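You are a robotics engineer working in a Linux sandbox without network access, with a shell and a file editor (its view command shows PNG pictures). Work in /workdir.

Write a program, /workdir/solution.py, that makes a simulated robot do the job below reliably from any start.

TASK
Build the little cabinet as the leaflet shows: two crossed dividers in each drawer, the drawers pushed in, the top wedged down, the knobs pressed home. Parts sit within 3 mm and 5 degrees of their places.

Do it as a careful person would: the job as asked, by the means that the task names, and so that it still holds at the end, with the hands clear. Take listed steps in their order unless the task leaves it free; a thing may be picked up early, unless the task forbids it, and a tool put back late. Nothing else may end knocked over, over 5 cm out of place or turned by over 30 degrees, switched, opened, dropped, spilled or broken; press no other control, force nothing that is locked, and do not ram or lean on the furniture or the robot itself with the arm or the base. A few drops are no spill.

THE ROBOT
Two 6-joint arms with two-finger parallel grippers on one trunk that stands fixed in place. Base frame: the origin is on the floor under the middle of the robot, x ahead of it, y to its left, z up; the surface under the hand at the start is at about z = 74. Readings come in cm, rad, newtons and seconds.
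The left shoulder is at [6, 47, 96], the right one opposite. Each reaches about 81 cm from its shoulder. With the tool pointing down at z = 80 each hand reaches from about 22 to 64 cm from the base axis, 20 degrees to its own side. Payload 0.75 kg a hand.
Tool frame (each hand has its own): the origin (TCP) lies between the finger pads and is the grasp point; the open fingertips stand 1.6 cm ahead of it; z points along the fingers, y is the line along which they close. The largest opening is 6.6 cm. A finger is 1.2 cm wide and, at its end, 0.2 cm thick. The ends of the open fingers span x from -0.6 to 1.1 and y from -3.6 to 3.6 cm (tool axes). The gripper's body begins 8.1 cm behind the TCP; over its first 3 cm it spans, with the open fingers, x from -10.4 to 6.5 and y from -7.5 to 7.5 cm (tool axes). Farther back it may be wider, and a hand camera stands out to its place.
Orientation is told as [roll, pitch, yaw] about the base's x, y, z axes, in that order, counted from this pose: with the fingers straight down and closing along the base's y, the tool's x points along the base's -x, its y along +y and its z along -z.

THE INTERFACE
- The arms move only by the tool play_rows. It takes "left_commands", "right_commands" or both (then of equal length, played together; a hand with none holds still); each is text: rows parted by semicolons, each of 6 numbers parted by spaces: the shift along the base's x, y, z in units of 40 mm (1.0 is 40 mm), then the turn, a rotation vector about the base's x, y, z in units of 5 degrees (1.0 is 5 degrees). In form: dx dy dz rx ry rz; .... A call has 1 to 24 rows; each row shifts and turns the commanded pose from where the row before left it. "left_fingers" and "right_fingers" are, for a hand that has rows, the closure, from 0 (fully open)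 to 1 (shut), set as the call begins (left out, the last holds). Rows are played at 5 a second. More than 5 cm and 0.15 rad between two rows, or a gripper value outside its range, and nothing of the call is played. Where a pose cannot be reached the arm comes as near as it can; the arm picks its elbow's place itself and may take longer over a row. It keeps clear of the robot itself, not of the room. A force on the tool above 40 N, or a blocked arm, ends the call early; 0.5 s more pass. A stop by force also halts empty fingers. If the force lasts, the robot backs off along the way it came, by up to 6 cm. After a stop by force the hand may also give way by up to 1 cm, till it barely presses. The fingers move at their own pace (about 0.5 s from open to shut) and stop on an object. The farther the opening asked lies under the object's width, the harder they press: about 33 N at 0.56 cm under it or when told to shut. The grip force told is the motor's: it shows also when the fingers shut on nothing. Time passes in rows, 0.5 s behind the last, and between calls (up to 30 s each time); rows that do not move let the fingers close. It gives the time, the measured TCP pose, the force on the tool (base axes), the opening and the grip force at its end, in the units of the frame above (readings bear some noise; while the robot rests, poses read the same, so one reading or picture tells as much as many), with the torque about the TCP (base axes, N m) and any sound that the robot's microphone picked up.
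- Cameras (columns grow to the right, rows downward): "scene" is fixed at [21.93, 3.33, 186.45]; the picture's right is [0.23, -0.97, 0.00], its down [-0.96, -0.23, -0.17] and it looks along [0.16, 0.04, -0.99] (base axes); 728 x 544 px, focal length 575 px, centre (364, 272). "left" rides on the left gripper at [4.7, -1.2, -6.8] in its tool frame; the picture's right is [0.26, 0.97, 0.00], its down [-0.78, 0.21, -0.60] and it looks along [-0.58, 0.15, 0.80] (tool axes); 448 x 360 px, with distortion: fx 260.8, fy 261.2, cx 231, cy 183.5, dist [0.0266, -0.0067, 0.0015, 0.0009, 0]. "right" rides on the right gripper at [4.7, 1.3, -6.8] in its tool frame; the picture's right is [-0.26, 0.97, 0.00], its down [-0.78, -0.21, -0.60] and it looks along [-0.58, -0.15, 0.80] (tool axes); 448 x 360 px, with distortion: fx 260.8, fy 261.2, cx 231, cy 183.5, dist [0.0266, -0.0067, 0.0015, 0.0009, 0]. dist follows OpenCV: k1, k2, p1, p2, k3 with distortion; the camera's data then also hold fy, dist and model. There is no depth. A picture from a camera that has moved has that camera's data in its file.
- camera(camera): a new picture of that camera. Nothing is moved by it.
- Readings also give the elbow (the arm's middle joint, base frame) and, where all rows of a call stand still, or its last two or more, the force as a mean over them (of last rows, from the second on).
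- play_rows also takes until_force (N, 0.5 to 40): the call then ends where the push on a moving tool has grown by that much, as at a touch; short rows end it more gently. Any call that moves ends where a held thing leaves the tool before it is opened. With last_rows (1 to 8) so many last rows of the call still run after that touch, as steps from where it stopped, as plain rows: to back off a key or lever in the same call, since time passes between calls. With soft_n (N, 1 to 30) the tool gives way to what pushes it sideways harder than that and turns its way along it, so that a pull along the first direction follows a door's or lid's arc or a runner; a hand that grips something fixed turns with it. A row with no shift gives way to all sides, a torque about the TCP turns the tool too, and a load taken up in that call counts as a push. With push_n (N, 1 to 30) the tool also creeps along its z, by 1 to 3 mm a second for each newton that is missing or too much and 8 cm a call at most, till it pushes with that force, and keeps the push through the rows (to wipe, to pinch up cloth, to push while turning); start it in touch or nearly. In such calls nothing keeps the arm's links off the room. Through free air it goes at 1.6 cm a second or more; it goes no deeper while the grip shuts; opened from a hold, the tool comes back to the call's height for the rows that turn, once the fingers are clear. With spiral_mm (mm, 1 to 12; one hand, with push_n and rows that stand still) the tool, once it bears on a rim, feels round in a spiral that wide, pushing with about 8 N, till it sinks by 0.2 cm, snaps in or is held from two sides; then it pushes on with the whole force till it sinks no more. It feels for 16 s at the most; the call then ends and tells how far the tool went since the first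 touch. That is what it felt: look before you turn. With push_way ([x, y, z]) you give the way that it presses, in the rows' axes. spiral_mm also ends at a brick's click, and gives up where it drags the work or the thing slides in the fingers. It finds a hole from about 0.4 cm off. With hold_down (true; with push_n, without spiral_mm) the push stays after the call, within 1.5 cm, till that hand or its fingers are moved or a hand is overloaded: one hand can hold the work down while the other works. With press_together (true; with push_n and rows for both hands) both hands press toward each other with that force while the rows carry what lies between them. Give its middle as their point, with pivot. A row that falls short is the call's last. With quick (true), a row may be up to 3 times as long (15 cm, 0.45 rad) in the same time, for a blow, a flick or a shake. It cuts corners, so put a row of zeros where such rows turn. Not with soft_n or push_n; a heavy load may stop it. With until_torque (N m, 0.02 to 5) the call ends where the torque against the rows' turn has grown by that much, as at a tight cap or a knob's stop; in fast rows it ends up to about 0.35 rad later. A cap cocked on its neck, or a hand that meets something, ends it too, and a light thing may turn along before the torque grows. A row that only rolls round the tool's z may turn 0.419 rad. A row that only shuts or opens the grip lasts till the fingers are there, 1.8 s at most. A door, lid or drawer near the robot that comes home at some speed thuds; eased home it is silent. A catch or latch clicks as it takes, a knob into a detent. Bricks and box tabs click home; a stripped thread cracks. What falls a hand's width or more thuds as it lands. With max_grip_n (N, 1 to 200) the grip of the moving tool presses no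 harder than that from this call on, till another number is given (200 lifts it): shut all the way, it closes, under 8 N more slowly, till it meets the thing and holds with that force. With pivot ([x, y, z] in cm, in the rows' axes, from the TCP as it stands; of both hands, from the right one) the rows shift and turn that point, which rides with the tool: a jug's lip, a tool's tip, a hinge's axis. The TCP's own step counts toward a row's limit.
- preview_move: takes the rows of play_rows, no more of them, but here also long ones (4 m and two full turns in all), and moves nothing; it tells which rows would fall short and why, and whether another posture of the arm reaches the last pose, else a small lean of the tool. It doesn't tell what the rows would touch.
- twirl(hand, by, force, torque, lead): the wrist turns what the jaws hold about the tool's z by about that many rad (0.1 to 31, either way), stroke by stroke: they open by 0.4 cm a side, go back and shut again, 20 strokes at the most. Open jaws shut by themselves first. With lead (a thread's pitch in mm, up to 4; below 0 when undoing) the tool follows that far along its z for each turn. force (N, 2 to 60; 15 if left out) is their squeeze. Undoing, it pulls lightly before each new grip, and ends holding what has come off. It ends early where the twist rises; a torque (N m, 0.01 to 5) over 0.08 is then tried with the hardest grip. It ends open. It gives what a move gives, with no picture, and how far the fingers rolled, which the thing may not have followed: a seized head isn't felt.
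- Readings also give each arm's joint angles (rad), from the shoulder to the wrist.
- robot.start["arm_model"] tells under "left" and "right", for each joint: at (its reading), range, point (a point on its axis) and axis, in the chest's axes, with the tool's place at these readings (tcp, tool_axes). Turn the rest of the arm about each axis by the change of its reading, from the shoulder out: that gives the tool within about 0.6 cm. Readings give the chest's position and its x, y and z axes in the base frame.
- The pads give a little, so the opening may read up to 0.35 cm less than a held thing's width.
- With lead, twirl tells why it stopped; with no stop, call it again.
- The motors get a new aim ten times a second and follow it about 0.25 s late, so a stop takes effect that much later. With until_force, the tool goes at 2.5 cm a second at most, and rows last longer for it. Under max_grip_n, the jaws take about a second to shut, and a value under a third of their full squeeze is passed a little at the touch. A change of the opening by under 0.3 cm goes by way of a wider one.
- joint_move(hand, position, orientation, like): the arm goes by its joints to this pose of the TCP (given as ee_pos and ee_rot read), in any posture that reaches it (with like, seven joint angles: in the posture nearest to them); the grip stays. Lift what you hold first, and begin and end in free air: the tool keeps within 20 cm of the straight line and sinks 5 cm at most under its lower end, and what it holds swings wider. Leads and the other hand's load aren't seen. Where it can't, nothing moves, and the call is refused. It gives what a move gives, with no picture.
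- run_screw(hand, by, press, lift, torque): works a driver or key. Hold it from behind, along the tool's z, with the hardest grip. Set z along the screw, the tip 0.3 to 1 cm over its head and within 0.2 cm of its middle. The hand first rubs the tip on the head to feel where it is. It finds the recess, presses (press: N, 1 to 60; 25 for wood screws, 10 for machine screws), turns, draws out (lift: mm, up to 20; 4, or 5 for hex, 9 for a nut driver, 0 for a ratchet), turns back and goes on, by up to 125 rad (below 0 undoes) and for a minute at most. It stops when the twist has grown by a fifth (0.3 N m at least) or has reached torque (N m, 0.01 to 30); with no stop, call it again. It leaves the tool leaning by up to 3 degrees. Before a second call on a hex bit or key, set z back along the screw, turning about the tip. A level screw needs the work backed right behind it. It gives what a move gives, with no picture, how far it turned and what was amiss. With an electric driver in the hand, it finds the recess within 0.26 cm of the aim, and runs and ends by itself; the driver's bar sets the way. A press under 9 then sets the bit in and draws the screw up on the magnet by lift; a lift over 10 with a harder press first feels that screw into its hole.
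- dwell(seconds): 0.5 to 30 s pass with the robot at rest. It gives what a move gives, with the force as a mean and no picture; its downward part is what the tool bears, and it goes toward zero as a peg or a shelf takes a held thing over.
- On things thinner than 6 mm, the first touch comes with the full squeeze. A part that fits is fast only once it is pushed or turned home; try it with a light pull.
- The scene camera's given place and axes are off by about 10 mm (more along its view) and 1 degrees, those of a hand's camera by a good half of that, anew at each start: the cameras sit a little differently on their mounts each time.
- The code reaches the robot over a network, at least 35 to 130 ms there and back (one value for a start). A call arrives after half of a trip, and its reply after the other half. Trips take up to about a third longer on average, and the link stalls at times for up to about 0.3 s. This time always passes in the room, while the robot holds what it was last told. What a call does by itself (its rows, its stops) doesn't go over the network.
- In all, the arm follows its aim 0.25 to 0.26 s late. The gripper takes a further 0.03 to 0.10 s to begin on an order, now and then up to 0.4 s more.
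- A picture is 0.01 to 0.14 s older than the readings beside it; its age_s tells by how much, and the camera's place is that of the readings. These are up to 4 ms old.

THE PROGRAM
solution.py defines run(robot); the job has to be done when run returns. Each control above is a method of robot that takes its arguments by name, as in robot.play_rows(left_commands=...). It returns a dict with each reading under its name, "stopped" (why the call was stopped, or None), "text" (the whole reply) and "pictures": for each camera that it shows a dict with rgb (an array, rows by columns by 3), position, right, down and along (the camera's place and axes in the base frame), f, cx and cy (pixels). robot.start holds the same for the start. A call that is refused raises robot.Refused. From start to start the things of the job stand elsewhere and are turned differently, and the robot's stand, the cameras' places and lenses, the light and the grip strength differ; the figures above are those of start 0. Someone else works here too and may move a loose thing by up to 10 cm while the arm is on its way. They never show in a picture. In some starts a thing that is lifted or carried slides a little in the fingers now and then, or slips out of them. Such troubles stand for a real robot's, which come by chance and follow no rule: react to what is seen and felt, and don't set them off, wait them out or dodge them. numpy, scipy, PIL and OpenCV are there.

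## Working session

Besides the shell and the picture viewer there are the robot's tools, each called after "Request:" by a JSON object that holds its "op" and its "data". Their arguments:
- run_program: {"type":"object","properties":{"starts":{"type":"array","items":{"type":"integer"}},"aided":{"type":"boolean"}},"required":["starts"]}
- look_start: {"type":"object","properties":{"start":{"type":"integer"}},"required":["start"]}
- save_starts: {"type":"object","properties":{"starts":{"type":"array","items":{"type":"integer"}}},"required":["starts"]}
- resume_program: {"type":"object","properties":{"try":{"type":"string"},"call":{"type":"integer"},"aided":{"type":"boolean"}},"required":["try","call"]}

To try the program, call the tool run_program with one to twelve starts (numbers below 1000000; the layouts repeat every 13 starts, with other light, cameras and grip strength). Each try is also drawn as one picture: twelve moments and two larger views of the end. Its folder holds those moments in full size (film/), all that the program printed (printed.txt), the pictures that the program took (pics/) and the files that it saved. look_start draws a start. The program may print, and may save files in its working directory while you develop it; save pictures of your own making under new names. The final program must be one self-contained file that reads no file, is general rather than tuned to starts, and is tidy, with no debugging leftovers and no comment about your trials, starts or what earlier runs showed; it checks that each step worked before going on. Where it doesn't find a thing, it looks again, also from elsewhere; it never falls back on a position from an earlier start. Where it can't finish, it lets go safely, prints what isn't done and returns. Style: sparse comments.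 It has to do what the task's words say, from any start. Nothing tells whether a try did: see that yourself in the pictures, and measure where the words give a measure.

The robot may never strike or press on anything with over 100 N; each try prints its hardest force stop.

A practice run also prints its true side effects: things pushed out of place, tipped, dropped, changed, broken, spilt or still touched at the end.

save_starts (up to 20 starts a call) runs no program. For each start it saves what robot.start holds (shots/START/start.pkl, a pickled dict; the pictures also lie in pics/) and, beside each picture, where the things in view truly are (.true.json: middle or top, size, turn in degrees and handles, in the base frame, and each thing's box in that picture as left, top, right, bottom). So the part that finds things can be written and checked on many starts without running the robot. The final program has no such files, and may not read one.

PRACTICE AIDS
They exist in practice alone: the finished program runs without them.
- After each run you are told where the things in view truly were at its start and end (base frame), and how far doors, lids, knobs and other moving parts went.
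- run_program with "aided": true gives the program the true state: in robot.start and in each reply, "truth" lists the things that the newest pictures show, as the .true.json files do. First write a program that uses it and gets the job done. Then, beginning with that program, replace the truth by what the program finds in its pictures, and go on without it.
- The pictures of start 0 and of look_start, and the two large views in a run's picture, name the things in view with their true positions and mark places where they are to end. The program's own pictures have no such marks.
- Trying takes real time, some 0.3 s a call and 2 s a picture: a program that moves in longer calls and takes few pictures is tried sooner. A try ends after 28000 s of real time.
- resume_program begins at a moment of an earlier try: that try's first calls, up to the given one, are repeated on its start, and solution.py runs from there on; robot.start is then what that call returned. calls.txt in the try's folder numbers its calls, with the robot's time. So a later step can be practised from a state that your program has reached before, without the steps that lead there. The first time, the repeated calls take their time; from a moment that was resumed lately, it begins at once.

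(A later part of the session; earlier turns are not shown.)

```bash
cd /workdir && cat src/a_geom.py src/b_kin.py src/c_shape.py src/d_parts.py
```

```text
import itertools
import math

import cv2
import numpy as np
from scipy.sparse.csgraph import dijkstra
from scipy.spatial import ConvexHull

# Lengths are in cm and angles in rad. A pose is a 4 x 4 matrix.

EX, EY, EZ = np.eye(3)
DEG = math.pi / 180
TOOL_DOWN = np.diag([-1.0, 1.0, -1.0])


def vec(*values):
    return np.array(values, float)


def unit(v):
    return v / np.linalg.norm(v)


def norm(v):
    return float(np.linalg.norm(v))


def wrap(angle, period=2 * math.pi):
    return (angle + period / 2) % period - period / 2


def rot(rotvec):
    return cv2.Rodrigues(np.asarray(rotvec, float).reshape(3, 1))[0]


def rotvec(R):
    w = 0.5 * vec(R[2, 1] - R[1, 2], R[0, 2] - R[2, 0], R[1, 0] - R[0, 1])
    sin, cos = norm(w), 0.5 * (np.trace(R) - 1)
    if sin < 1e-7:
        return w if cos > 0 else cv2.Rodrigues(np.ascontiguousarray(R))[0].ravel()
    return w * math.atan2(sin, cos) / sin


def pose(p=(0, 0, 0), R=None):
    T = np.eye(4)
    T[:3, 3] = p
    if R is not None:
        T[:3, :3] = R
    return T


def flat(x, y, z, yaw=0.0):
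    return pose((x, y, z), rot(EZ * yaw))


def inv(T):
    return pose(-T[:3, :3].T @ T[:3, 3], T[:3, :3].T)


def apply(T, points):
    return np.asarray(points, float) @ T[:3, :3].T + T[:3, 3]


def yaw_of(T):
    return math.atan2(T[1, 0], T[0, 0])


def tilt_of(T):
    return math.acos(np.clip(T[2, 2], -1, 1))


def moved(T, shift=(0, 0, 0), turn=(0, 0, 0), about=None):
    """T turned about a point (its origin if none is given) and shifted, in base axes."""
    R = rot(turn)
    c = T[:3, 3] if about is None else np.asarray(about, float)
    return pose(c + R @ (T[:3, 3] - c) + shift, R @ T[:3, :3])


def between(A, B):
    """Shift and turn, in base axes, that lead from A to B."""
    return B[:3, 3] - A[:3, 3], rotvec(B[:3, :3] @ A[:3, :3].T)


def blend(A, B, share):
    shift, turn = between(A, B)
    return moved(A, shift * share, turn * share)


def from_rpy(rpy):
    return rot(EZ * rpy[2]) @ rot(EY * rpy[1]) @ rot(EX * rpy[0]) @ TOOL_DOWN


def to_rpy(R):
    M = R @ TOOL_DOWN
    return [math.atan2(M[2, 1], M[2, 2]), -math.asin(np.clip(M[2, 0], -1, 1)), math.atan2(M[1, 0], M[0, 0])]


def tool_axes(heading, lean=0.0, roll=0.0):
    """Fingers down, then leant so that they point along the heading, then rolled about themselves."""
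    return rot(EZ * heading) @ rot(-EY * lean) @ TOOL_DOWN @ rot(EZ * roll)
UPPER_ARM, UPPER_BEND, FOREARM, HAND_LENGTH = math.hypot(5.955, 30.0), math.atan2(5.955, 30.0), 30.0, 19.98
SHOULDER = {"left": vec(6, 47, 96), "right": vec(6, -47, 96)}
JOINT_LOW = vec(-1.9, -1.6, 0.52, -2.9, 0.16, -3.0)
JOINT_HIGH = vec(1.9, 1.17, 2.9, 2.9, 2.1, 3.0)
JOINT_SIGN = {"left": vec(-1, 1, 1, -1, 1, -1), "right": np.ones(6)}


def forward(side, q):
    """Tool pose, and the point and axis of each joint."""
    R0 = rot(EZ * q[0])
    R1 = R0 @ rot(EY * (q[1] + UPPER_BEND))
    R2 = R0 @ rot(EY * (q[1] + q[2]))
    R3 = R2 @ rot(EZ * q[3])
    R4 = R3 @ rot(EY * q[4])
    shoulder = SHOULDER[side]
    elbow = shoulder + R1[:, 2] * UPPER_ARM
    wrist = elbow + R2[:, 2] * FOREARM
    T = pose(wrist + R4[:, 2] * HAND_LENGTH, R4 @ rot(EZ * q[5]))
    return (T, np.array([shoulder, shoulder, elbow, wrist, wrist, wrist]),
            np.array([EZ, R0[:, 1], R0[:, 1], R2[:, 2], R3[:, 1], R4[:, 2]]))


def span_of(side, T):
    """The way from the shoulder to the wrist."""
    return T[:3, 3] - HAND_LENGTH * T[:3, 2] - SHOULDER[side]


def inverse(side, T):
    """Joint angles with the elbow up and the wrist bent down."""
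    w = span_of(side, T)
    bend = math.acos(min(1.0, (w @ w - UPPER_ARM ** 2 - FOREARM ** 2) / (2 * UPPER_ARM * FOREARM)))
    q0 = math.atan2(w[1], w[0])
    q1 = (math.atan2(math.hypot(w[0], w[1]), w[2]) - UPPER_BEND
          - math.atan2(FOREARM * math.sin(bend), UPPER_ARM + FOREARM * math.cos(bend)))
    q2 = bend + UPPER_BEND
    M = (rot(EZ * q0) @ rot(EY * (q1 + q2))).T @ T[:3, :3]
    return vec(q0, q1, q2, math.atan2(M[1, 2], M[0, 2]), math.acos(max(-1.0, min(1.0, M[2, 2]))),
               math.atan2(M[2, 1], -M[2, 0]))


def jacobian(side, q):
    """Rows: shift of the TCP, then turn of the tool."""
    T, points, axes = forward(side, q)
    return np.vstack([np.cross(axes, T[:3, 3] - points).T, axes.T])
def box_corners(xs, ys, zs):
    return np.array(list(itertools.product(xs, ys, zs)), float)


class Shape:
    """A rigid part: the edges that a camera can see, and the convex pieces that it fills."""

    def __init__(self, solids=(), cuts=(), lines=(), pieces=()):
        self.edges, self.pieces = list(lines), [np.array(p, float) for p in pieces]
        if len(solids):
            self._carve(np.array(solids, float).reshape(-1, 3, 2), np.array(cuts, float).reshape(-1, 3, 2))
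        self.ends = np.array([e[:2] for e in self.edges], float).reshape(-1, 2, 3)
        self.normals = np.array([e[2:4] for e in self.edges], float).reshape(-1, 2, 3)
        self.convex = np.array([e[4] for e in self.edges], bool)
        self.smooth = np.array([len(e) > 5 for e in self.edges], bool)
        faces = [np.unique(np.round(ConvexHull(p).equations, 5), axis=0) for p in self.pieces]
        most = max(len(f) for f in faces)
        self.faces = np.array([np.resize(f, (most, 4)) for f in faces])
        self.corners = np.concatenate(self.pieces)
        self.low, self.high = self.corners.min(0), self.corners.max(0)
        self.middle, self.radius = (self.low + self.high) / 2, norm(self.high - self.low) / 2
        self._skins = {}

    def _carve(self, solids, cuts):
        solids, cuts = np.sort(solids, 2), np.sort(cuts, 2)
        planes = [np.unique(np.round(np.concatenate([solids, cuts])[:, a], 6)) for a in range(3)]
        mid = np.stack(np.meshgrid(*[(p[1:] + p[:-1]) / 2 for p in planes], indexing="ij"), -1)
        full = np.zeros(mid.shape[:3], bool)
        for boxes, state in ((solids, True), (cuts, False)):
            for box in boxes:
                full[np.all((mid > box[:, 0]) & (mid < box[:, 1]), -1)] = state
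        for a, b, c in ((0, 1, 2), (1, 2, 0), (2, 0, 1)):
            grid = np.pad(full.transpose(a, b, c), ((0, 0), (1, 1), (1, 1)))
            for j, k in itertools.product(range(len(planes[b])), range(len(planes[c]))):
                around = [tuple(cells.ravel()) for cells in grid[:, j:j + 2, k:k + 2]]
                first = 0
                for cells, run in itertools.groupby(around):
                    last = first + len(list(run))
                    if sum(cells) in (1, 3):
                        convex = sum(cells) == 1
                        odd = cells.index(convex)
                        ends = np.zeros((2, 3))
                        ends[:, a], ends[:, b], ends[:, c] = planes[a][[first, last]], planes[b][j], planes[c][k]
                        out = 1 if convex else -1
                        self.edges.append((*ends, np.eye(3)[b] * out * (1 - 2 * (odd // 2)),
                                           np.eye(3)[c] * out * (1 - 2 * (odd % 2)), convex))
                    first = last
        left = full.copy()
        while left.any():
            low = np.argwhere(left)[0]
            high = low + 1
            for a in range(3):
                while high[a] < full.shape[a]:
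                    high[a] += 1
                    if not full[tuple(map(slice, low, high))].all():
                        high[a] -= 1
                        break
            left[tuple(map(slice, low, high))] = False
            self.pieces.append(box_corners(*[(planes[a][low[a]], planes[a][high[a]]) for a in range(3)]))

    def samples(self, eye, step):
        """Points and directions along the edges that face the eye, about `step` rad apart as seen from it."""
        facing = np.einsum("eij,ej->ei", self.normals, eye - self.ends[:, 0]) > 0
        shown = np.where(self.convex, facing.any(1), facing.all(1)) & ~(self.smooth & facing.all(1))
        a, b = self.ends[shown, 0], self.ends[shown, 1]
        ra, rb = np.linalg.norm(a - eye, axis=1), np.linalg.norm(b - eye, axis=1)
        angle = np.arccos(np.clip(np.sum((a - eye) * (b - eye), 1) / (ra * rb), -1, 1))
        total = np.floor(np.cumsum(angle / step) + 0.5).astype(int)
        count = np.diff(total, prepend=0)
        which = np.repeat(np.arange(len(a)), count)
        share = (np.arange(len(which)) - (total - count)[which] + 0.5) / count[which]
        share = share * ra[which] / (share * ra[which] + (1 - share) * rb[which])
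        way = (b - a)[which]
        outline = (facing[shown, 0] != facing[shown, 1])[which]
        return a[which] + way * share[:, None], way / np.linalg.norm(way, axis=1, keepdims=True), outline

    def hides(self, eye, points, margin=-0.006):
        """Which points lie behind or within the shape, grown by the margin."""
        ray = points - eye
        length = np.linalg.norm(ray, axis=1)
        ahead = np.clip(ray @ (self.middle - eye) / length, 0, length)
        near = np.linalg.norm(eye + ray * (ahead / length)[:, None] - self.middle, axis=1) < self.radius + 1
        hidden = np.zeros(len(points), bool)
        if near.any():
            outside = (self.faces[..., :3] @ eye + self.faces[..., 3] - margin)[..., None]
            rate = self.faces[..., :3] @ ray[near].T
            cross = -outside / np.where(np.abs(rate) < 1e-9, 1e-9, rate)
            enter = np.where(rate <= -1e-9, cross, -np.inf).max(1)
            leave = np.where(rate > -1e-9, cross, np.inf).min(1)
            hidden[near] = np.any((enter < leave) & (leave > 0) & (enter < 1 - 0.04 / length[near]), 0)
        return hidden

    def distance(self, points):
        """A lower bound of each point's distance; negative within."""
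        return (self.faces[..., :3] @ points.T + self.faces[..., 3:]).max(1).min(0)

    def skin(self, step):
        """Points spread over the surface."""
        if step not in self._skins:
            points = []
            for piece in self.pieces:
                for a, b, c in piece[ConvexHull(piece).simplices]:
                    n = max(1, math.ceil(1.5 * max(norm(a - b), norm(b - c), norm(a - c)) / step))
                    i, j = np.nonzero(np.add.outer(np.arange(n + 1), np.arange(n + 1)) <= n)
                    points.append((np.outer(i, a) + np.outer(j, b) + np.outer(n - i - j, c)) / n)
            points = np.concatenate([self.corners] + points)
            points = points[self.distance(points) > -0.01]
            cells = np.unique(np.round(points / step), axis=0, return_index=True)[1]
            self._skins[step] = np.concatenate([self.corners[ConvexHull(self.corners).vertices], points[cells]])
        return self._skins[step]


def convex_shape(points):
    points = np.array(points, float)
    hull = ConvexHull(points)
    lines = [(*points[np.delete(corners, k)], hull.equations[face, :3], hull.equations[other, :3], True)
             for face, corners in enumerate(hull.simplices) for k, other in enumerate(hull.neighbors[face])
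             if other > face and hull.equations[face, :3] @ hull.equations[other, :3] < 0.9999]
    return Shape(lines=lines, pieces=[points])


def turned_shape(profile, count=20):
    """A body turned about x, from the (x, radius) corners of its profile, in the order of rising x."""
    turns = np.arange(count + 1) * 2 * math.pi / count
    rims, facets = ([vec(0, math.cos(t), math.sin(t)) for t in turns + lag] for lag in (0, math.pi / count))
    steps = np.diff(profile, axis=0)
    slopes = steps / np.linalg.norm(steps, axis=1, keepdims=True)

    def at(i, k):
        return EX * profile[i][0] + rims[k] * profile[i][1]

    def normal(i, k):
        return facets[k % count] * slopes[i][0] - EX * slopes[i][1]
    lines, pieces = [], []
    for i in range(1, len(profile) - 1):
        convex = slopes[i - 1][0] * slopes[i][1] - slopes[i - 1][1] * slopes[i][0] < 0
        smooth = (True,) if slopes[i - 1] @ slopes[i] > 0.8 else ()
        lines += [(at(i, k), at(i, k + 1), normal(i - 1, k), normal(i, k), convex, *smooth) for k in range(count)]
    for i in np.nonzero(steps[:, 0] > 0)[0]:
        lines += [(at(i, k), at(i + 1, k), normal(i, k - 1), normal(i, k), True, True) for k in range(count)]
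        pieces.append([at(j, k) for j in (i, i + 1) for k in range(count)])
    return Shape(lines=lines, pieces=pieces)
# The kit. Every part's axes are those of the finished cabinet: x from front to back, y to the left, z up.

TABLE = 74.0
FOOT_HEIGHT, SIDE_Y, SIDE_HEIGHT, TENON_DEPTH, TENON_TOP = 2.2, 7.2, 13.0, 1.5, 16.6
RUNNER_TOPS = (0.0, 4.4, 8.8)
GROOVE_X = 4.7
TOP_THICKNESS = 1.2
DRAWER_HALF, DRAWER_HEIGHT, DRAWER_FLOOR, CROSSING_X = 4.85, 3.6, 0.55, 0.35


def mirrored(xs, ys, zs):
    return [(xs, ys, zs), (xs, (-ys[1], -ys[0]), zs)]


def ring(middle, u, v, radius, count=24):
    turn = np.arange(count + 1) * 2 * math.pi / count
    return middle + radius * (np.outer(np.cos(turn), u) + np.outer(np.sin(turn), v))


def side_shape(sign):
    """The left (+1) or right (-1) side, about the middle of the shoulder that stands on the foot."""
    def inward(a, b):
        return -sign * a, -sign * b
    board = (-0.6, 0.6)
    return Shape([((-5.6, 5.6), board, (0, SIDE_HEIGHT)), ((-3, 3), board, (-TENON_DEPTH, 0)),
                  ((-2, 2), board, (0, TENON_TOP))]
                 + [((-5.4, 4.2), inward(0.6, 1.3), (z - 0.6, z)) for z in RUNNER_TOPS[1:]],
                 [((4.32, 5.06), inward(0.1, 1), (-1, 14)), ((-0.67, 0.67), (-1, 1), (14.1, 15.38))])


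def drawer_shape():
    hole = ring(vec(-DRAWER_HALF, 0, 1.8), EY, EZ, 0.4, 12)
    inside = (DRAWER_FLOOR, 4)
    return Shape([((-DRAWER_HALF, DRAWER_HALF), (-6.5, 6.5), (0, DRAWER_HEIGHT))],
                 [((-3.25, 3.95), (-5.6, 5.6), inside), ((-0.02, 0.72), (-5.9, 5.9), inside),
                  ((-3.55, 4.25), (-0.37, 0.37), inside)],
                 lines=[(a, b, -EX, -EX, True) for a, b in zip(hole, hole[1:])])


def finger_shape(sign):
    """One finger, about the place of its tip when the jaws are shut."""
    def at(x, y, z):
        return vec(x, sign * (y + 0.102 * (1.47 - z) + 0.016 * (x - 0.3)), z)
    inner = vec(0, -sign, -0.05)
    lines = [(at(-0.144, 0, 1.47), at(0.837, 0, 1.47), inner, inner, True),
             (at(-0.144, 0, 1.47), at(-2.253, 0, -4.5), inner, inner, True),
             (at(0.216, 0, -0.312), at(-1.1, 0, -4), inner, inner, True),
             (at(0.216, 0, -0.312), at(0.921, 0, -4), inner, inner, True),
             (at(0.834, 0.178, 1.47), at(1.54, 1.3, -2), EX, EX, True)]
    tip = [at(x, y, 1.47) for x in (-0.144, 0.837) for y in (0, 0.178)]
    waist = [at(x, y, -2.4) for x in (-1.51, 1.62) for y in (0, 1.42)]
    root = [at(x, y, -6) for x in (-2.8, 3.1) for y in (0, 3.1)]
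    return Shape(lines=lines, pieces=[tip + waist, waist + root])


FOOT = Shape([((-6.1, 6.1), (-9.8, 9.8), (-FOOT_HEIGHT, 0))], mirrored((-3.07, 3.07), (6.53, 7.87), (-1.7, 1)))
SIDES = {sign: side_shape(sign) for sign in (1, -1)}
BACK = Shape([((-0.3, 0.3), (-7, 7), (0, 12.9))])
TOP = Shape([((-6.1, 6.1), (-9.8, 9.8), (0, TOP_THICKNESS)), ((-0.8, 0.8), (-3.6, 3.6), (0, 4))],
            mirrored((-2.09, 2.09), (6.52, 7.88), (-1, 2)) + [((-1, 1), (-2.4, 2.4), (TOP_THICKNESS, 2.8))])
DRAWER = drawer_shape()
LONG_DIVIDER = Shape([((-0.3, 0.3), (-5.83, 5.83), (0, 3))], [((-1, 1), (-0.37, 0.37), (1.45, 4))])
SHORT_DIVIDER = Shape([((-0.3, 0.3), (-3.83, 3.83), (0, 3))], [((-1, 1), (-0.37, 0.37), (-1, 1.55))])
PANEL_RACK = Shape([((-8, 8), (-8, 8), (0, 2.2))])
DIVIDER_RACK = Shape([((-13, 13), (-6.75, 6.75), (0, 1.6))])
KNOB_BLOCK = Shape([((-6, 6), (-2, 2), (0, 2))])
WEDGE = convex_shape([(x, y, z) for x, height in ((-2.3, 1.3), (2.3, 0.9)) for y in (-0.6, 0.6) for z in (0, height)])
KNOB = turned_shape([(-1.8, 0), (-1.8, 1.1), (-0.8, 1.1), (-0.8, 0.6), (0, 0.6), (0, 0.37), (1.2, 0.37), (1.2, 0)])
FINGERS = {sign: finger_shape(sign) for sign in (1, -1)}
PALM = Shape(pieces=[box_corners((-3.2, 3.2), (-7.5, 7.5), (-11.5, -6)), box_corners((-3, 3), (-3.5, 3.5), (-21, -11)),
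                     box_corners((-10.4, -3), (-2.6, 2.6), (-14, -8.1)), box_corners((3, 6.5), (-2.6, 2.6), (-12, -6.2))])
LIMB = Shape([((-3, 3), (-3.5, 3.5), (-2, 32))])
STAND = Shape([((-20, 18), (-70, 70), (60, 83.5)), ((-20, -2), (-70, 70), (60, 150))]
              + mirrored((-4, 16.5), (36.5, 57.5), (60, 86)) + mirrored((-1, 13), (40, 54), (60, 100)))
```

```bash
cd /workdir && cat src/e_vision.py src/f_find.py
```

```text
DIRECTIONS = 12


def spread(shift, turn):
    """Covariance of a pose from the deviations of its shift and turn, in its own axes."""
    return np.diag(np.concatenate([np.broadcast_to(shift, 3), np.broadcast_to(turn, 3)]) ** 2 + 1e-8)


def on_table(shift, turn):
    return spread((shift, shift, 0), (0, 0, turn))


class Frame:
    """A pose that rides on its parent, with the shape that stands there, if any."""

    def __init__(self, local, parent=None, shape=None, name=""):
        self.local, self.parent, self.shape, self.name = local, parent, shape, name

    @property
    def T(self):
        return self.local if self.parent is None else self.parent.T @ self.local

    @property
    def place(self):
        return self.T[:3, 3]

    def put(self, T, parent=None):
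        self.local, self.parent = T if parent is None else inv(parent.T) @ T, parent

    def rides_on(self, other):
        return self is other or (self.parent is not None and self.parent.rides_on(other))

    def nudge(self, twist):
        self.local = self.local @ pose(twist[:3], rot(twist[3:]))

    def twist_to(self, local):
        step = inv(self.local) @ local
        return np.concatenate([step[:3, 3], rotvec(step[:3, :3])])


def given_pose(picture):
    u, _, v = np.linalg.svd(np.array([picture["right"], picture["down"], picture["along"]], float).T)
    return pose(picture["position"], u @ v)


def edge_maps(image):
    """For each direction, how much of an edge runs that way through each pixel."""
    gx, gy = (cv2.Sobel(image, cv2.CV_32F, *order) / 8 for order in ((1, 0), (0, 1)))
    xx, xy, yy = (cv2.GaussianBlur(cv2.transform(a * b, np.ones((1, 3))), (0, 0), 0.8)
                  for a, b in ((gx, gx), (gx, gy), (gy, gy)))
    maps = []
    for k in range(DIRECTIONS):
        c, s = math.cos(k * math.pi / DIRECTIONS), math.sin(k * math.pi / DIRECTIONS)
        across = np.maximum(xx * (s * s) - xy * (2 * s * c) + yy * (c * c), 0)
        edge = np.maximum(np.sqrt(across) - 1.5 * np.sqrt(np.maximum(xx + yy - across, 0)), 0) ** 2
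        maps.append((255 * edge / (edge + 36)).astype(np.uint8))
    return maps


def widened(maps, blur):
    kernel = np.ones((2 * blur - 1,) * 2, np.uint8)
    return np.array([cv2.GaussianBlur(cv2.dilate(m, kernel), (0, 0), 0.6 * blur) for m in maps])


def direction_index(rise, run):
    return np.round(np.arctan2(rise, run) * DIRECTIONS / math.pi).astype(int) % DIRECTIONS


class View:
    """A picture, the frame of its camera, and the robot's own parts that stand in the way."""

    def __init__(self, picture, frame, blockers=()):
        self.frame, self.blockers = frame, list(blockers)
        self.rgb = np.asarray(picture["rgb"])
        self.focal = vec(picture["f"], picture.get("fy") or picture["f"])
        self.centre = vec(picture["cx"], picture["cy"])
        self.dist = np.zeros(5) if picture.get("dist") is None else np.array(picture["dist"], float)
        self.size = vec(*self.rgb.shape[1::-1])
        self.image = cv2.GaussianBlur(self.rgb.astype(np.float32), (0, 0), 0.7)
        self.image *= 110 / max(50.0, float(np.percentile(self.image, 65)))
        self._maps = {}

    def lens(self, points):
        depth = np.maximum(points[..., 2], 0.1)
        x, y = points[..., 0] / depth, points[..., 1] / depth
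        k1, k2, p1, p2, k3 = self.dist
        r2 = np.minimum(x * x + y * y, 2.0)
        gain = 1 + r2 * (k1 + r2 * (k2 + r2 * k3))
        return np.stack([x * gain + 2 * p1 * x * y + p2 * (r2 + 2 * x * x),
                         y * gain + p1 * (r2 + 2 * y * y) + 2 * p2 * x * y], -1) * self.focal + self.centre

    def project(self, points):
        return self.lens(apply(inv(self.frame.T), points))

    def rays(self, pixels):
        K = np.array([[self.focal[0], 0, self.centre[0]], [0, self.focal[1], self.centre[1]], [0, 0, 1]])
        plain = cv2.undistortPoints(np.asarray(pixels, float).reshape(-1, 1, 2), K, self.dist).reshape(-1, 2)
        return np.column_stack([plain, np.ones(len(plain))]) @ self.frame.T[:3, :3].T

    def on_level(self, pixels, z):
        eye, rays = self.frame.place, self.rays(pixels)
        return eye + rays * ((z - eye[2]) / np.minimum(rays[:, 2], -1e-3))[:, None]

    def sees(self, points, things, margin=0.12):
        T = self.frame.T
        local = apply(inv(T), points)
        pixels = self.lens(local)
        seen = (local[:, 2] > 1) & np.all((pixels > 3) & (pixels < self.size - 4), 1)
        for group, grow in ((self.blockers, margin), (things, -0.006)):
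            for thing in group:
                if seen.any():
                    back = inv(thing.T)
                    seen[seen] = ~thing.shape.hides(apply(back, T[:3, 3]), apply(back, points[seen]), grow)
        return seen

    def maps(self, blur):
        if blur not in self._maps:
            if 0 not in self._maps:
                self._maps[0] = edge_maps(self.image)
            self._maps[blur] = widened(self._maps[0], blur)
        return self._maps[blur]

    def crossings(self, pixels, along, reach, keep=3):
        """Offsets and strengths of the strongest picture edges across each sample."""
        across = along[:, ::-1] * (-1, 1)
        steps = np.arange(-reach - 1, reach + 1.01, 0.5)
        profile = 0
        for k in (-1.5, 0, 1.5):
            grid = (pixels[:, None] + across[:, None] * steps[:, None] + along[:, None] * k).astype(np.float32)
            profile = profile + cv2.remap(self.image, grid[..., 0], grid[..., 1], cv2.INTER_LINEAR,
                                          borderMode=cv2.BORDER_REPLICATE) / 3
        slope = np.linalg.norm(profile[:, 2:] - profile[:, :-2], axis=2)
        before, here, after = slope[:, :-2], slope[:, 1:-1], slope[:, 2:]
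        peaks = np.where((here >= after) & (here > before), here, 0)
        offsets = steps[2:-2] + 0.25 * (before - after) / np.minimum(before - 2 * here + after, -1e-6)
        best = np.argsort(-peaks, 1)[:, :keep]
        strength = np.take_along_axis(peaks, best, 1)
        return np.where(strength > 0, np.take_along_axis(offsets, best, 1), 99), strength


class Outline:
    """Samples of the things' edges in one view, and how they move with the free frames."""

    def __init__(self, view, shown, things, free=(), step=5.0):
        self.view, self.shown = view, list(shown)
        T = view.frame.T
        points, ways, owner = [np.zeros((0, 3))], [np.zeros((0, 3))], [np.zeros(0, int)]
        for k, thing in enumerate(self.shown):
            M = thing.T
            p, w, _ = thing.shape.samples(apply(inv(M), T[:3, 3]), step / view.focal[0])
            points.append(apply(M, p)), ways.append(w @ M[:3, :3].T), owner.append(np.full(len(p), k))
        points, ways, owner = np.concatenate(points), np.concatenate(ways), np.concatenate(owner)
        seen = view.sees(points, things)
        points, ways, self.owner = points[seen], ways[seen], owner[seen]
        self.points, self.pixels = points, view.project(points)
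        slopes = np.stack([view.project(points + 0.001 * axis) - self.pixels for axis in np.eye(3)], -1) / 0.001
        along = np.einsum("nij,nj->ni", slopes, ways)
        self.along = along / np.maximum(np.linalg.norm(along, axis=1, keepdims=True), 1e-9)
        self.motion = np.zeros((len(points), 2, 6 * len(free)))
        for k, frame in enumerate(free):
            sense = np.array([t.rides_on(frame) for t in self.shown], float)[self.owner] - view.frame.rides_on(frame)
            M = frame.T
            turning = np.cross(M[:3, :3].T, (points - M[:3, 3])[:, None]).transpose(0, 2, 1)
            self.motion[:, :, 6 * k:6 * k + 6] = sense[:, None, None] * np.concatenate(
                [slopes @ M[:3, :3], slopes @ turning], 2)
        self.across = np.einsum("ni,nij->nj", self.along[:, ::-1] * (-1, 1), self.motion)

    def merit(self, twists, blur):
        """Summed edge evidence for each of many twists."""
        maps = self.view.maps(blur)
        way = direction_index(self.along[:, 1], self.along[:, 0])
        u = (twists @ self.motion[:, 0].T + self.pixels[:, 0] + 0.5).astype(int).clip(0, maps.shape[2] - 1)
        v = (twists @ self.motion[:, 1].T + self.pixels[:, 1] + 0.5).astype(int).clip(0, maps.shape[1] - 1)
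        return maps[way, v, u].sum(1) / 255


class Fit:
    """Moves the free frames, within their joint prior, till the shown things' edges match the views."""

    def __init__(self, views, shown, things, free, prior, step=5.0):
        self.views, self.shown, self.things, self.step = views, list(shown), list(things), step
        self.free, self.prior = list(free), prior
        self.origin = self.state()
        self.weight = np.linalg.inv(self.prior)
        self.covariance, self.support, self.score = self.prior, {}, 0.0

    def outlines(self, step):
        found = [Outline(view, self.shown, self.things, self.free, step) for view in self.views]
        return [o for o in found if len(o.pixels)]

    def pull(self):
        return np.concatenate([frame.twist_to(local) for frame, local in zip(self.free, self.origin)])

    def state(self):
        return [frame.local for frame in self.free]

    def restore(self, state=None):
        for frame, local in zip(self.free, state or self.origin):
            frame.local = local

    def step_by(self, twist):
        for k, frame in enumerate(self.free):
            frame.nudge(twist[6 * k:6 * k + 6])

    def refine(self, reaches=(5, 3, 2)):
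        for reach in reaches:
            outlines = self.outlines(self.step)
            if not outlines:
                self.support, self.score = {}, 0.0
                return self
            found = [o.view.crossings(o.pixels, o.along, reach) for o in outlines]
            offsets, strength = (np.concatenate(part) for part in zip(*found))
            trust = np.clip((strength - 1.5) / 9, 0, 1) * (0.3 + 0.7 * strength / (strength[:, :1] + 1e-6))
            J = np.concatenate([o.across for o in outlines])
            pull, twist, rows = self.pull(), np.zeros(J.shape[1]), np.arange(len(J))
            for scale in np.geomspace(0.7 * reach, max(0.5, 0.2 * reach), 6):
                weights = trust / (1 + ((offsets - (J @ twist)[:, None]) / scale) ** 2) ** 2
                pick = weights.argmax(1)
                w = 0.5 * weights[rows, pick]
                H = J.T @ (J * w[:, None]) + self.weight
                twist = np.linalg.solve(H, J.T @ (w * offsets[rows, pick]) + self.weight @ pull)
            self.step_by(twist)
        self.covariance = np.linalg.inv(H)
        hit = (np.clip((strength - 1.5) / 5, 0, 1) * np.exp(-0.5 * ((offsets - (J @ twist)[:, None]) / 0.7) ** 2)).max(1)
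        owner = np.concatenate([o.owner for o in outlines])
        self.support = {t: (float(hit[owner == k].mean()), int(np.sum(owner == k)))
                        for k, t in enumerate(self.shown) if np.any(owner == k)}
        pull = self.pull()
        self.score = float(np.sum(hit - 0.25) - 0.5 * pull @ self.weight @ pull)
        return self

    def doubt(self):
        """By how many pixels the edges of the least certain thing may be off."""
        worst = 0.0
        for o in self.outlines(2 * self.step):
            variance = np.sum((o.across @ self.prior) * o.across, 1)
            worst = max(worst, np.max(np.bincount(o.owner, variance) / np.maximum(np.bincount(o.owner), 1)))
        return math.sqrt(worst)

    def guesses(self, count, tries):
        """Twists, drawn from the prior and bred, under which many edges match."""
        outlines = self.outlines(1.7 * self.step)
        if not outlines:
            return []
        J = np.concatenate([o.across for o in outlines])
        root = np.linalg.cholesky(self.prior)
        seen = J @ root
        doubt = math.sqrt(np.mean(np.sum(seen ** 2, 1)))
        gains, axes = np.linalg.eigh(seen.T @ seen / len(J))
        gains = np.sqrt(np.maximum(gains, 1e-12))
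        rng = np.random.default_rng(0)
        flock = rng.normal(size=(tries, len(root))) * (gains > 0.3) * 1.3
        for blur in [b for b in (6, 4) if b < doubt] + [2, 1]:
            for _ in range(2):
                merit = sum(o.merit(flock @ (root @ axes).T, blur) for o in outlines) - 0.3 * np.sum(flock ** 2, 1)
                leaders, order = [], np.argsort(-merit)
                while len(order) and len(leaders) < 24:
                    leaders.append(flock[order[0]])
                    order = order[np.linalg.norm((flock[order] - leaders[-1]) * gains, axis=1) > blur + 0.5]
                noise = np.minimum(0.5 * blur / gains, 0.5) * (gains > 0.3)
                flock = np.concatenate([leaders, np.repeat(leaders, 40, 0) + rng.normal(
                    size=(40 * len(leaders), len(root))) * noise])
        return [root @ axes @ leader for leader in leaders[:count]]

    def search(self, count=3, tries=2500):
        start, results = self.state(), []
        for twist in [np.zeros(len(self.prior))] + self.guesses(count, tries):
            self.restore(start)
            self.step_by(twist)
            self.refine((4, 2))
            results.append((self.score, self.state()))
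        self.restore(max(results, key=lambda result: result[0])[1])
        return self.refine((3, 2))

    def match(self, thing, least=8):
        """Share of the thing's visible edges that were found."""
        share, count = self.support.get(thing, (0.0, 0))
        return share if count >= least else 0.0

    def overall(self, least=12):
        total = sum(count for _, count in self.support.values())
        return sum(share * count for share, count in self.support.values()) / total if total >= least else 0.0
CELL = 0.25
FIELD_X, FIELD_Y = np.arange(8, 92, CELL), np.arange(-68, 72, CELL)
FIELD = np.stack(np.meshgrid(FIELD_X, FIELD_Y, indexing="ij"), -1)
RIM = 44


def from_above(view, z):
    """The picture redrawn on the field's grid at one height, and where it has anything to show."""
    local = apply(inv(view.frame.T), np.dstack([FIELD, np.full(FIELD.shape[:2], z)]))
    pixels = view.lens(local).astype(np.float32)
    shown = (local[..., 2] > 1) & np.all((pixels > 2) & (pixels < view.size - 3), -1)
    return cv2.remap(view.image, pixels[..., 0], pixels[..., 1], cv2.INTER_LINEAR,
                     borderMode=cv2.BORDER_REPLICATE), shown


def cells_of(points):
    return (np.asarray(points)[..., :2] - FIELD[0, 0]) / CELL


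def paint(mask, points):
    hull = cv2.convexHull(np.round(cells_of(points)[:, ::-1].clip(-2000, 2000)).astype(np.int32))
    cv2.fillConvexPoly(mask, hull, 1)


def covered(view, things, z):
    """The cells at one height that the things hide from the view."""
    mask, eye = np.zeros(FIELD.shape[:2], np.uint8), view.frame.place
    for thing in things:
        for piece in thing.shape.pieces:
            rays = apply(thing.T, piece) - eye
            paint(mask, eye + rays * ((z - eye[2]) / np.minimum(rays[:, 2], -0.5))[:, None])
    return mask


def disc(radius):
    size = 2 * round(radius / CELL) + 1
    return cv2.getStructuringElement(cv2.MORPH_ELLIPSE, (size, size))


def peaks(score, count, apart):
    score = score.astype(np.float32)
    for _ in range(count):
        i, j = np.unravel_index(score.argmax(), score.shape)
        yield i, j, float(score[i, j])
        cv2.circle(score, (int(j), int(i)), int(apart), -1e9, -1)


def level_edges(members, count=90):
    """Samples of the upper, level edges of an assembly, and their directions, by height."""
    ends = np.concatenate([apply(m.T, m.shape.ends[m.shape.convex & np.any(
        m.shape.normals @ m.T[2, :3] > 0.9, 1)]) for m in members])
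    lengths = np.linalg.norm(ends[:, 1] - ends[:, 0], axis=1)
    marks = (np.arange(count) + 0.5) * lengths.sum() / count
    which = np.searchsorted(np.cumsum(lengths), marks)
    ways = (ends[:, 1] - ends[:, 0])[which] / lengths[which, None]
    points = ends[which, 1] - ways * (np.cumsum(lengths)[which] - marks)[:, None]
    levels = np.round(points[:, 2] * 2)
    return {points[levels == z, 2].mean(): (points[levels == z, :2], ways[levels == z, :2])
            for z in np.unique(levels) if np.sum(levels == z) > 5}


def flat_places(view, members, yaws, count, known=()):
    """Shifts and turns on the table under which an assembly, posed about the origin, matches the picture best."""
    rows, columns = (n - 2 * RIM for n in FIELD.shape[:2])
    sums = np.zeros((len(yaws), (rows + 1) // 2, (columns + 1) // 2), np.uint16)
    for level, (points, ways) in level_edges(members).items():
        maps = widened(edge_maps(from_above(view, level)[0]), 2)
        maps[:, cv2.dilate(covered(view, list(known) + view.blockers, level), disc(0.5)) > 0] = 60
        for total, yaw in zip(sums, yaws):
            R = rot(EZ * yaw)[:2, :2]
            cells = np.round(points @ R.T / CELL).astype(int).clip(-RIM, RIM) + RIM
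            for (i, j), k in zip(cells, direction_index(*(ways @ R.T).T)):
                total += maps[k, i:i + rows:2, j:j + columns:2]
    return [flat(*FIELD[RIM + 2 * i, RIM + 2 * j], 0, yaws[sums[:, i, j].argmax()])
            for i, j, _ in peaks(sums.max(0), count, 5)]


def unlike_table(image, free):
    """How much redder each cell is than the table, and how bright it is beside the table round it."""
    red, green = image[..., 0], image[..., 1]
    hue = cv2.GaussianBlur((red - green) / (red + green + 8), (0, 0), 0.6)
    middle = free & (np.abs(FIELD[..., 0] - 52) < 22) & (np.abs(FIELD[..., 1] - 5) < 48)
    off = hue - np.percentile(hue[middle if middle.sum() > 500 else free], 35)
    table = (free & (off < 0.03)).astype(np.float32)
    around = cv2.blur(green * table, (41, 41)) + 0.01 * np.median(green[table > 0])
    return off, green * (cv2.blur(table, (41, 41)) + 0.01) / around


def largest(mask):
    count, labels, stats, _ = cv2.connectedComponentsWithStats(mask.astype(np.uint8))
    return labels == (1 + stats[1:, cv2.CC_STAT_AREA].argmax() if count > 1 else 1)


def table_and_leaflet(view, things):
    """The cells of the table that things can lie on, and a prism round the leaflet."""
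    image, shown = from_above(view, TABLE)
    taken = cv2.dilate(covered(view, things, TABLE), disc(1)) > 0
    free = shown & ~taken & (cv2.dilate(covered(view, view.blockers, TABLE), disc(3)) == 0)
    off, _ = unlike_table(image, free)
    plain = cv2.morphologyEx((free & (off < 0.035)).astype(np.uint8), cv2.MORPH_OPEN, disc(0.75))
    table, leaflet = np.zeros_like(plain), np.zeros_like(plain)
    paint(table, FIELD[largest(cv2.morphologyEx(plain | taken, cv2.MORPH_CLOSE, disc(1.5)))])
    other = table & free & (plain == 0) & (FIELD[..., 0] > 58)
    outline = FIELD[largest(cv2.morphologyEx(other, cv2.MORPH_OPEN, disc(2.5)))]
    if len(outline) < 1500:
        return table > 0, None
    corners = cv2.approxPolyDP(cv2.convexHull(outline.astype(np.float32)), 1.2, True)[:, 0]
    paint(leaflet, corners)
    return (table > 0) & (cv2.dilate(leaflet, disc(1.5)) == 0), Shape(
        pieces=[[(x + 0.25 * rise, y, TABLE + rise) for x, y in corners for rise in (0, 30)]])


def dark_spots(view, things, table):
    """Small dark parts on the table, the plainest first: the place of each, and its yaw if it is long."""
    level, half = TABLE + 1.3, 14
    image, shown = from_above(view, level)
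    hidden = cv2.morphologyEx(cv2.dilate(covered(view, things, level), disc(0.25)), cv2.MORPH_CLOSE, disc(1))
    hidden |= cv2.dilate(covered(view, view.blockers, level), disc(2))
    free = shown & (cv2.erode(table.astype(np.uint8), disc(1)) > 0) & (hidden == 0)
    if free.sum() < 500:
        return []
    off, light = unlike_table(image, free)
    dark = np.pad(np.clip((off - 0.02) / 0.04, 0, 1) * np.clip((0.8 - light) / 0.2, 0, 1) * free, 3 * half)
    grid = np.mgrid[-half:half + 1, -half:half + 1] * CELL
    yaws, edges = [None], [np.hypot(*grid) - 1.05]
    for yaw in np.arange(12) * math.pi / 12:
        along, across = np.tensordot(rot(EZ * yaw)[:2, :2].T, grid, 1)
        yaws.append(yaw), edges.append(np.maximum(np.abs(along) - 2.2, np.abs(across) - 0.6))
    kernels = [((e < 0) / np.sum(e < 0) - 0.7 * (np.abs(e - 0.9) < 0.35) / np.sum(np.abs(e - 0.9) < 0.35))
               .astype(np.float32) for e in edges]
    dark, spots = dark.astype(np.float32), []
    for i, j, _ in peaks(cv2.blur(dark, (5, 5)), 16, 6):
        window = dark[max(i - 2 * half, 0):i + 2 * half + 1, max(j - 2 * half, 0):j + 2 * half + 1]
        scores = np.array([cv2.matchTemplate(window, kernel, cv2.TM_CCORR) for kernel in kernels])
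        k, di, dj = np.unravel_index(scores.argmax(), scores.shape)
        if scores.max() > 0.3:
            window[di:di + 2 * half + 1, dj:dj + 2 * half + 1] *= edges[k] > 0.45
            spots.append((scores.max(), FIELD[0, 0] + CELL * vec(i + di - 4 * half, j + dj - 4 * half), yaws[k]))
    return [(place, yaw) for _, place, yaw in sorted(spots, key=lambda spot: -spot[0])]
```

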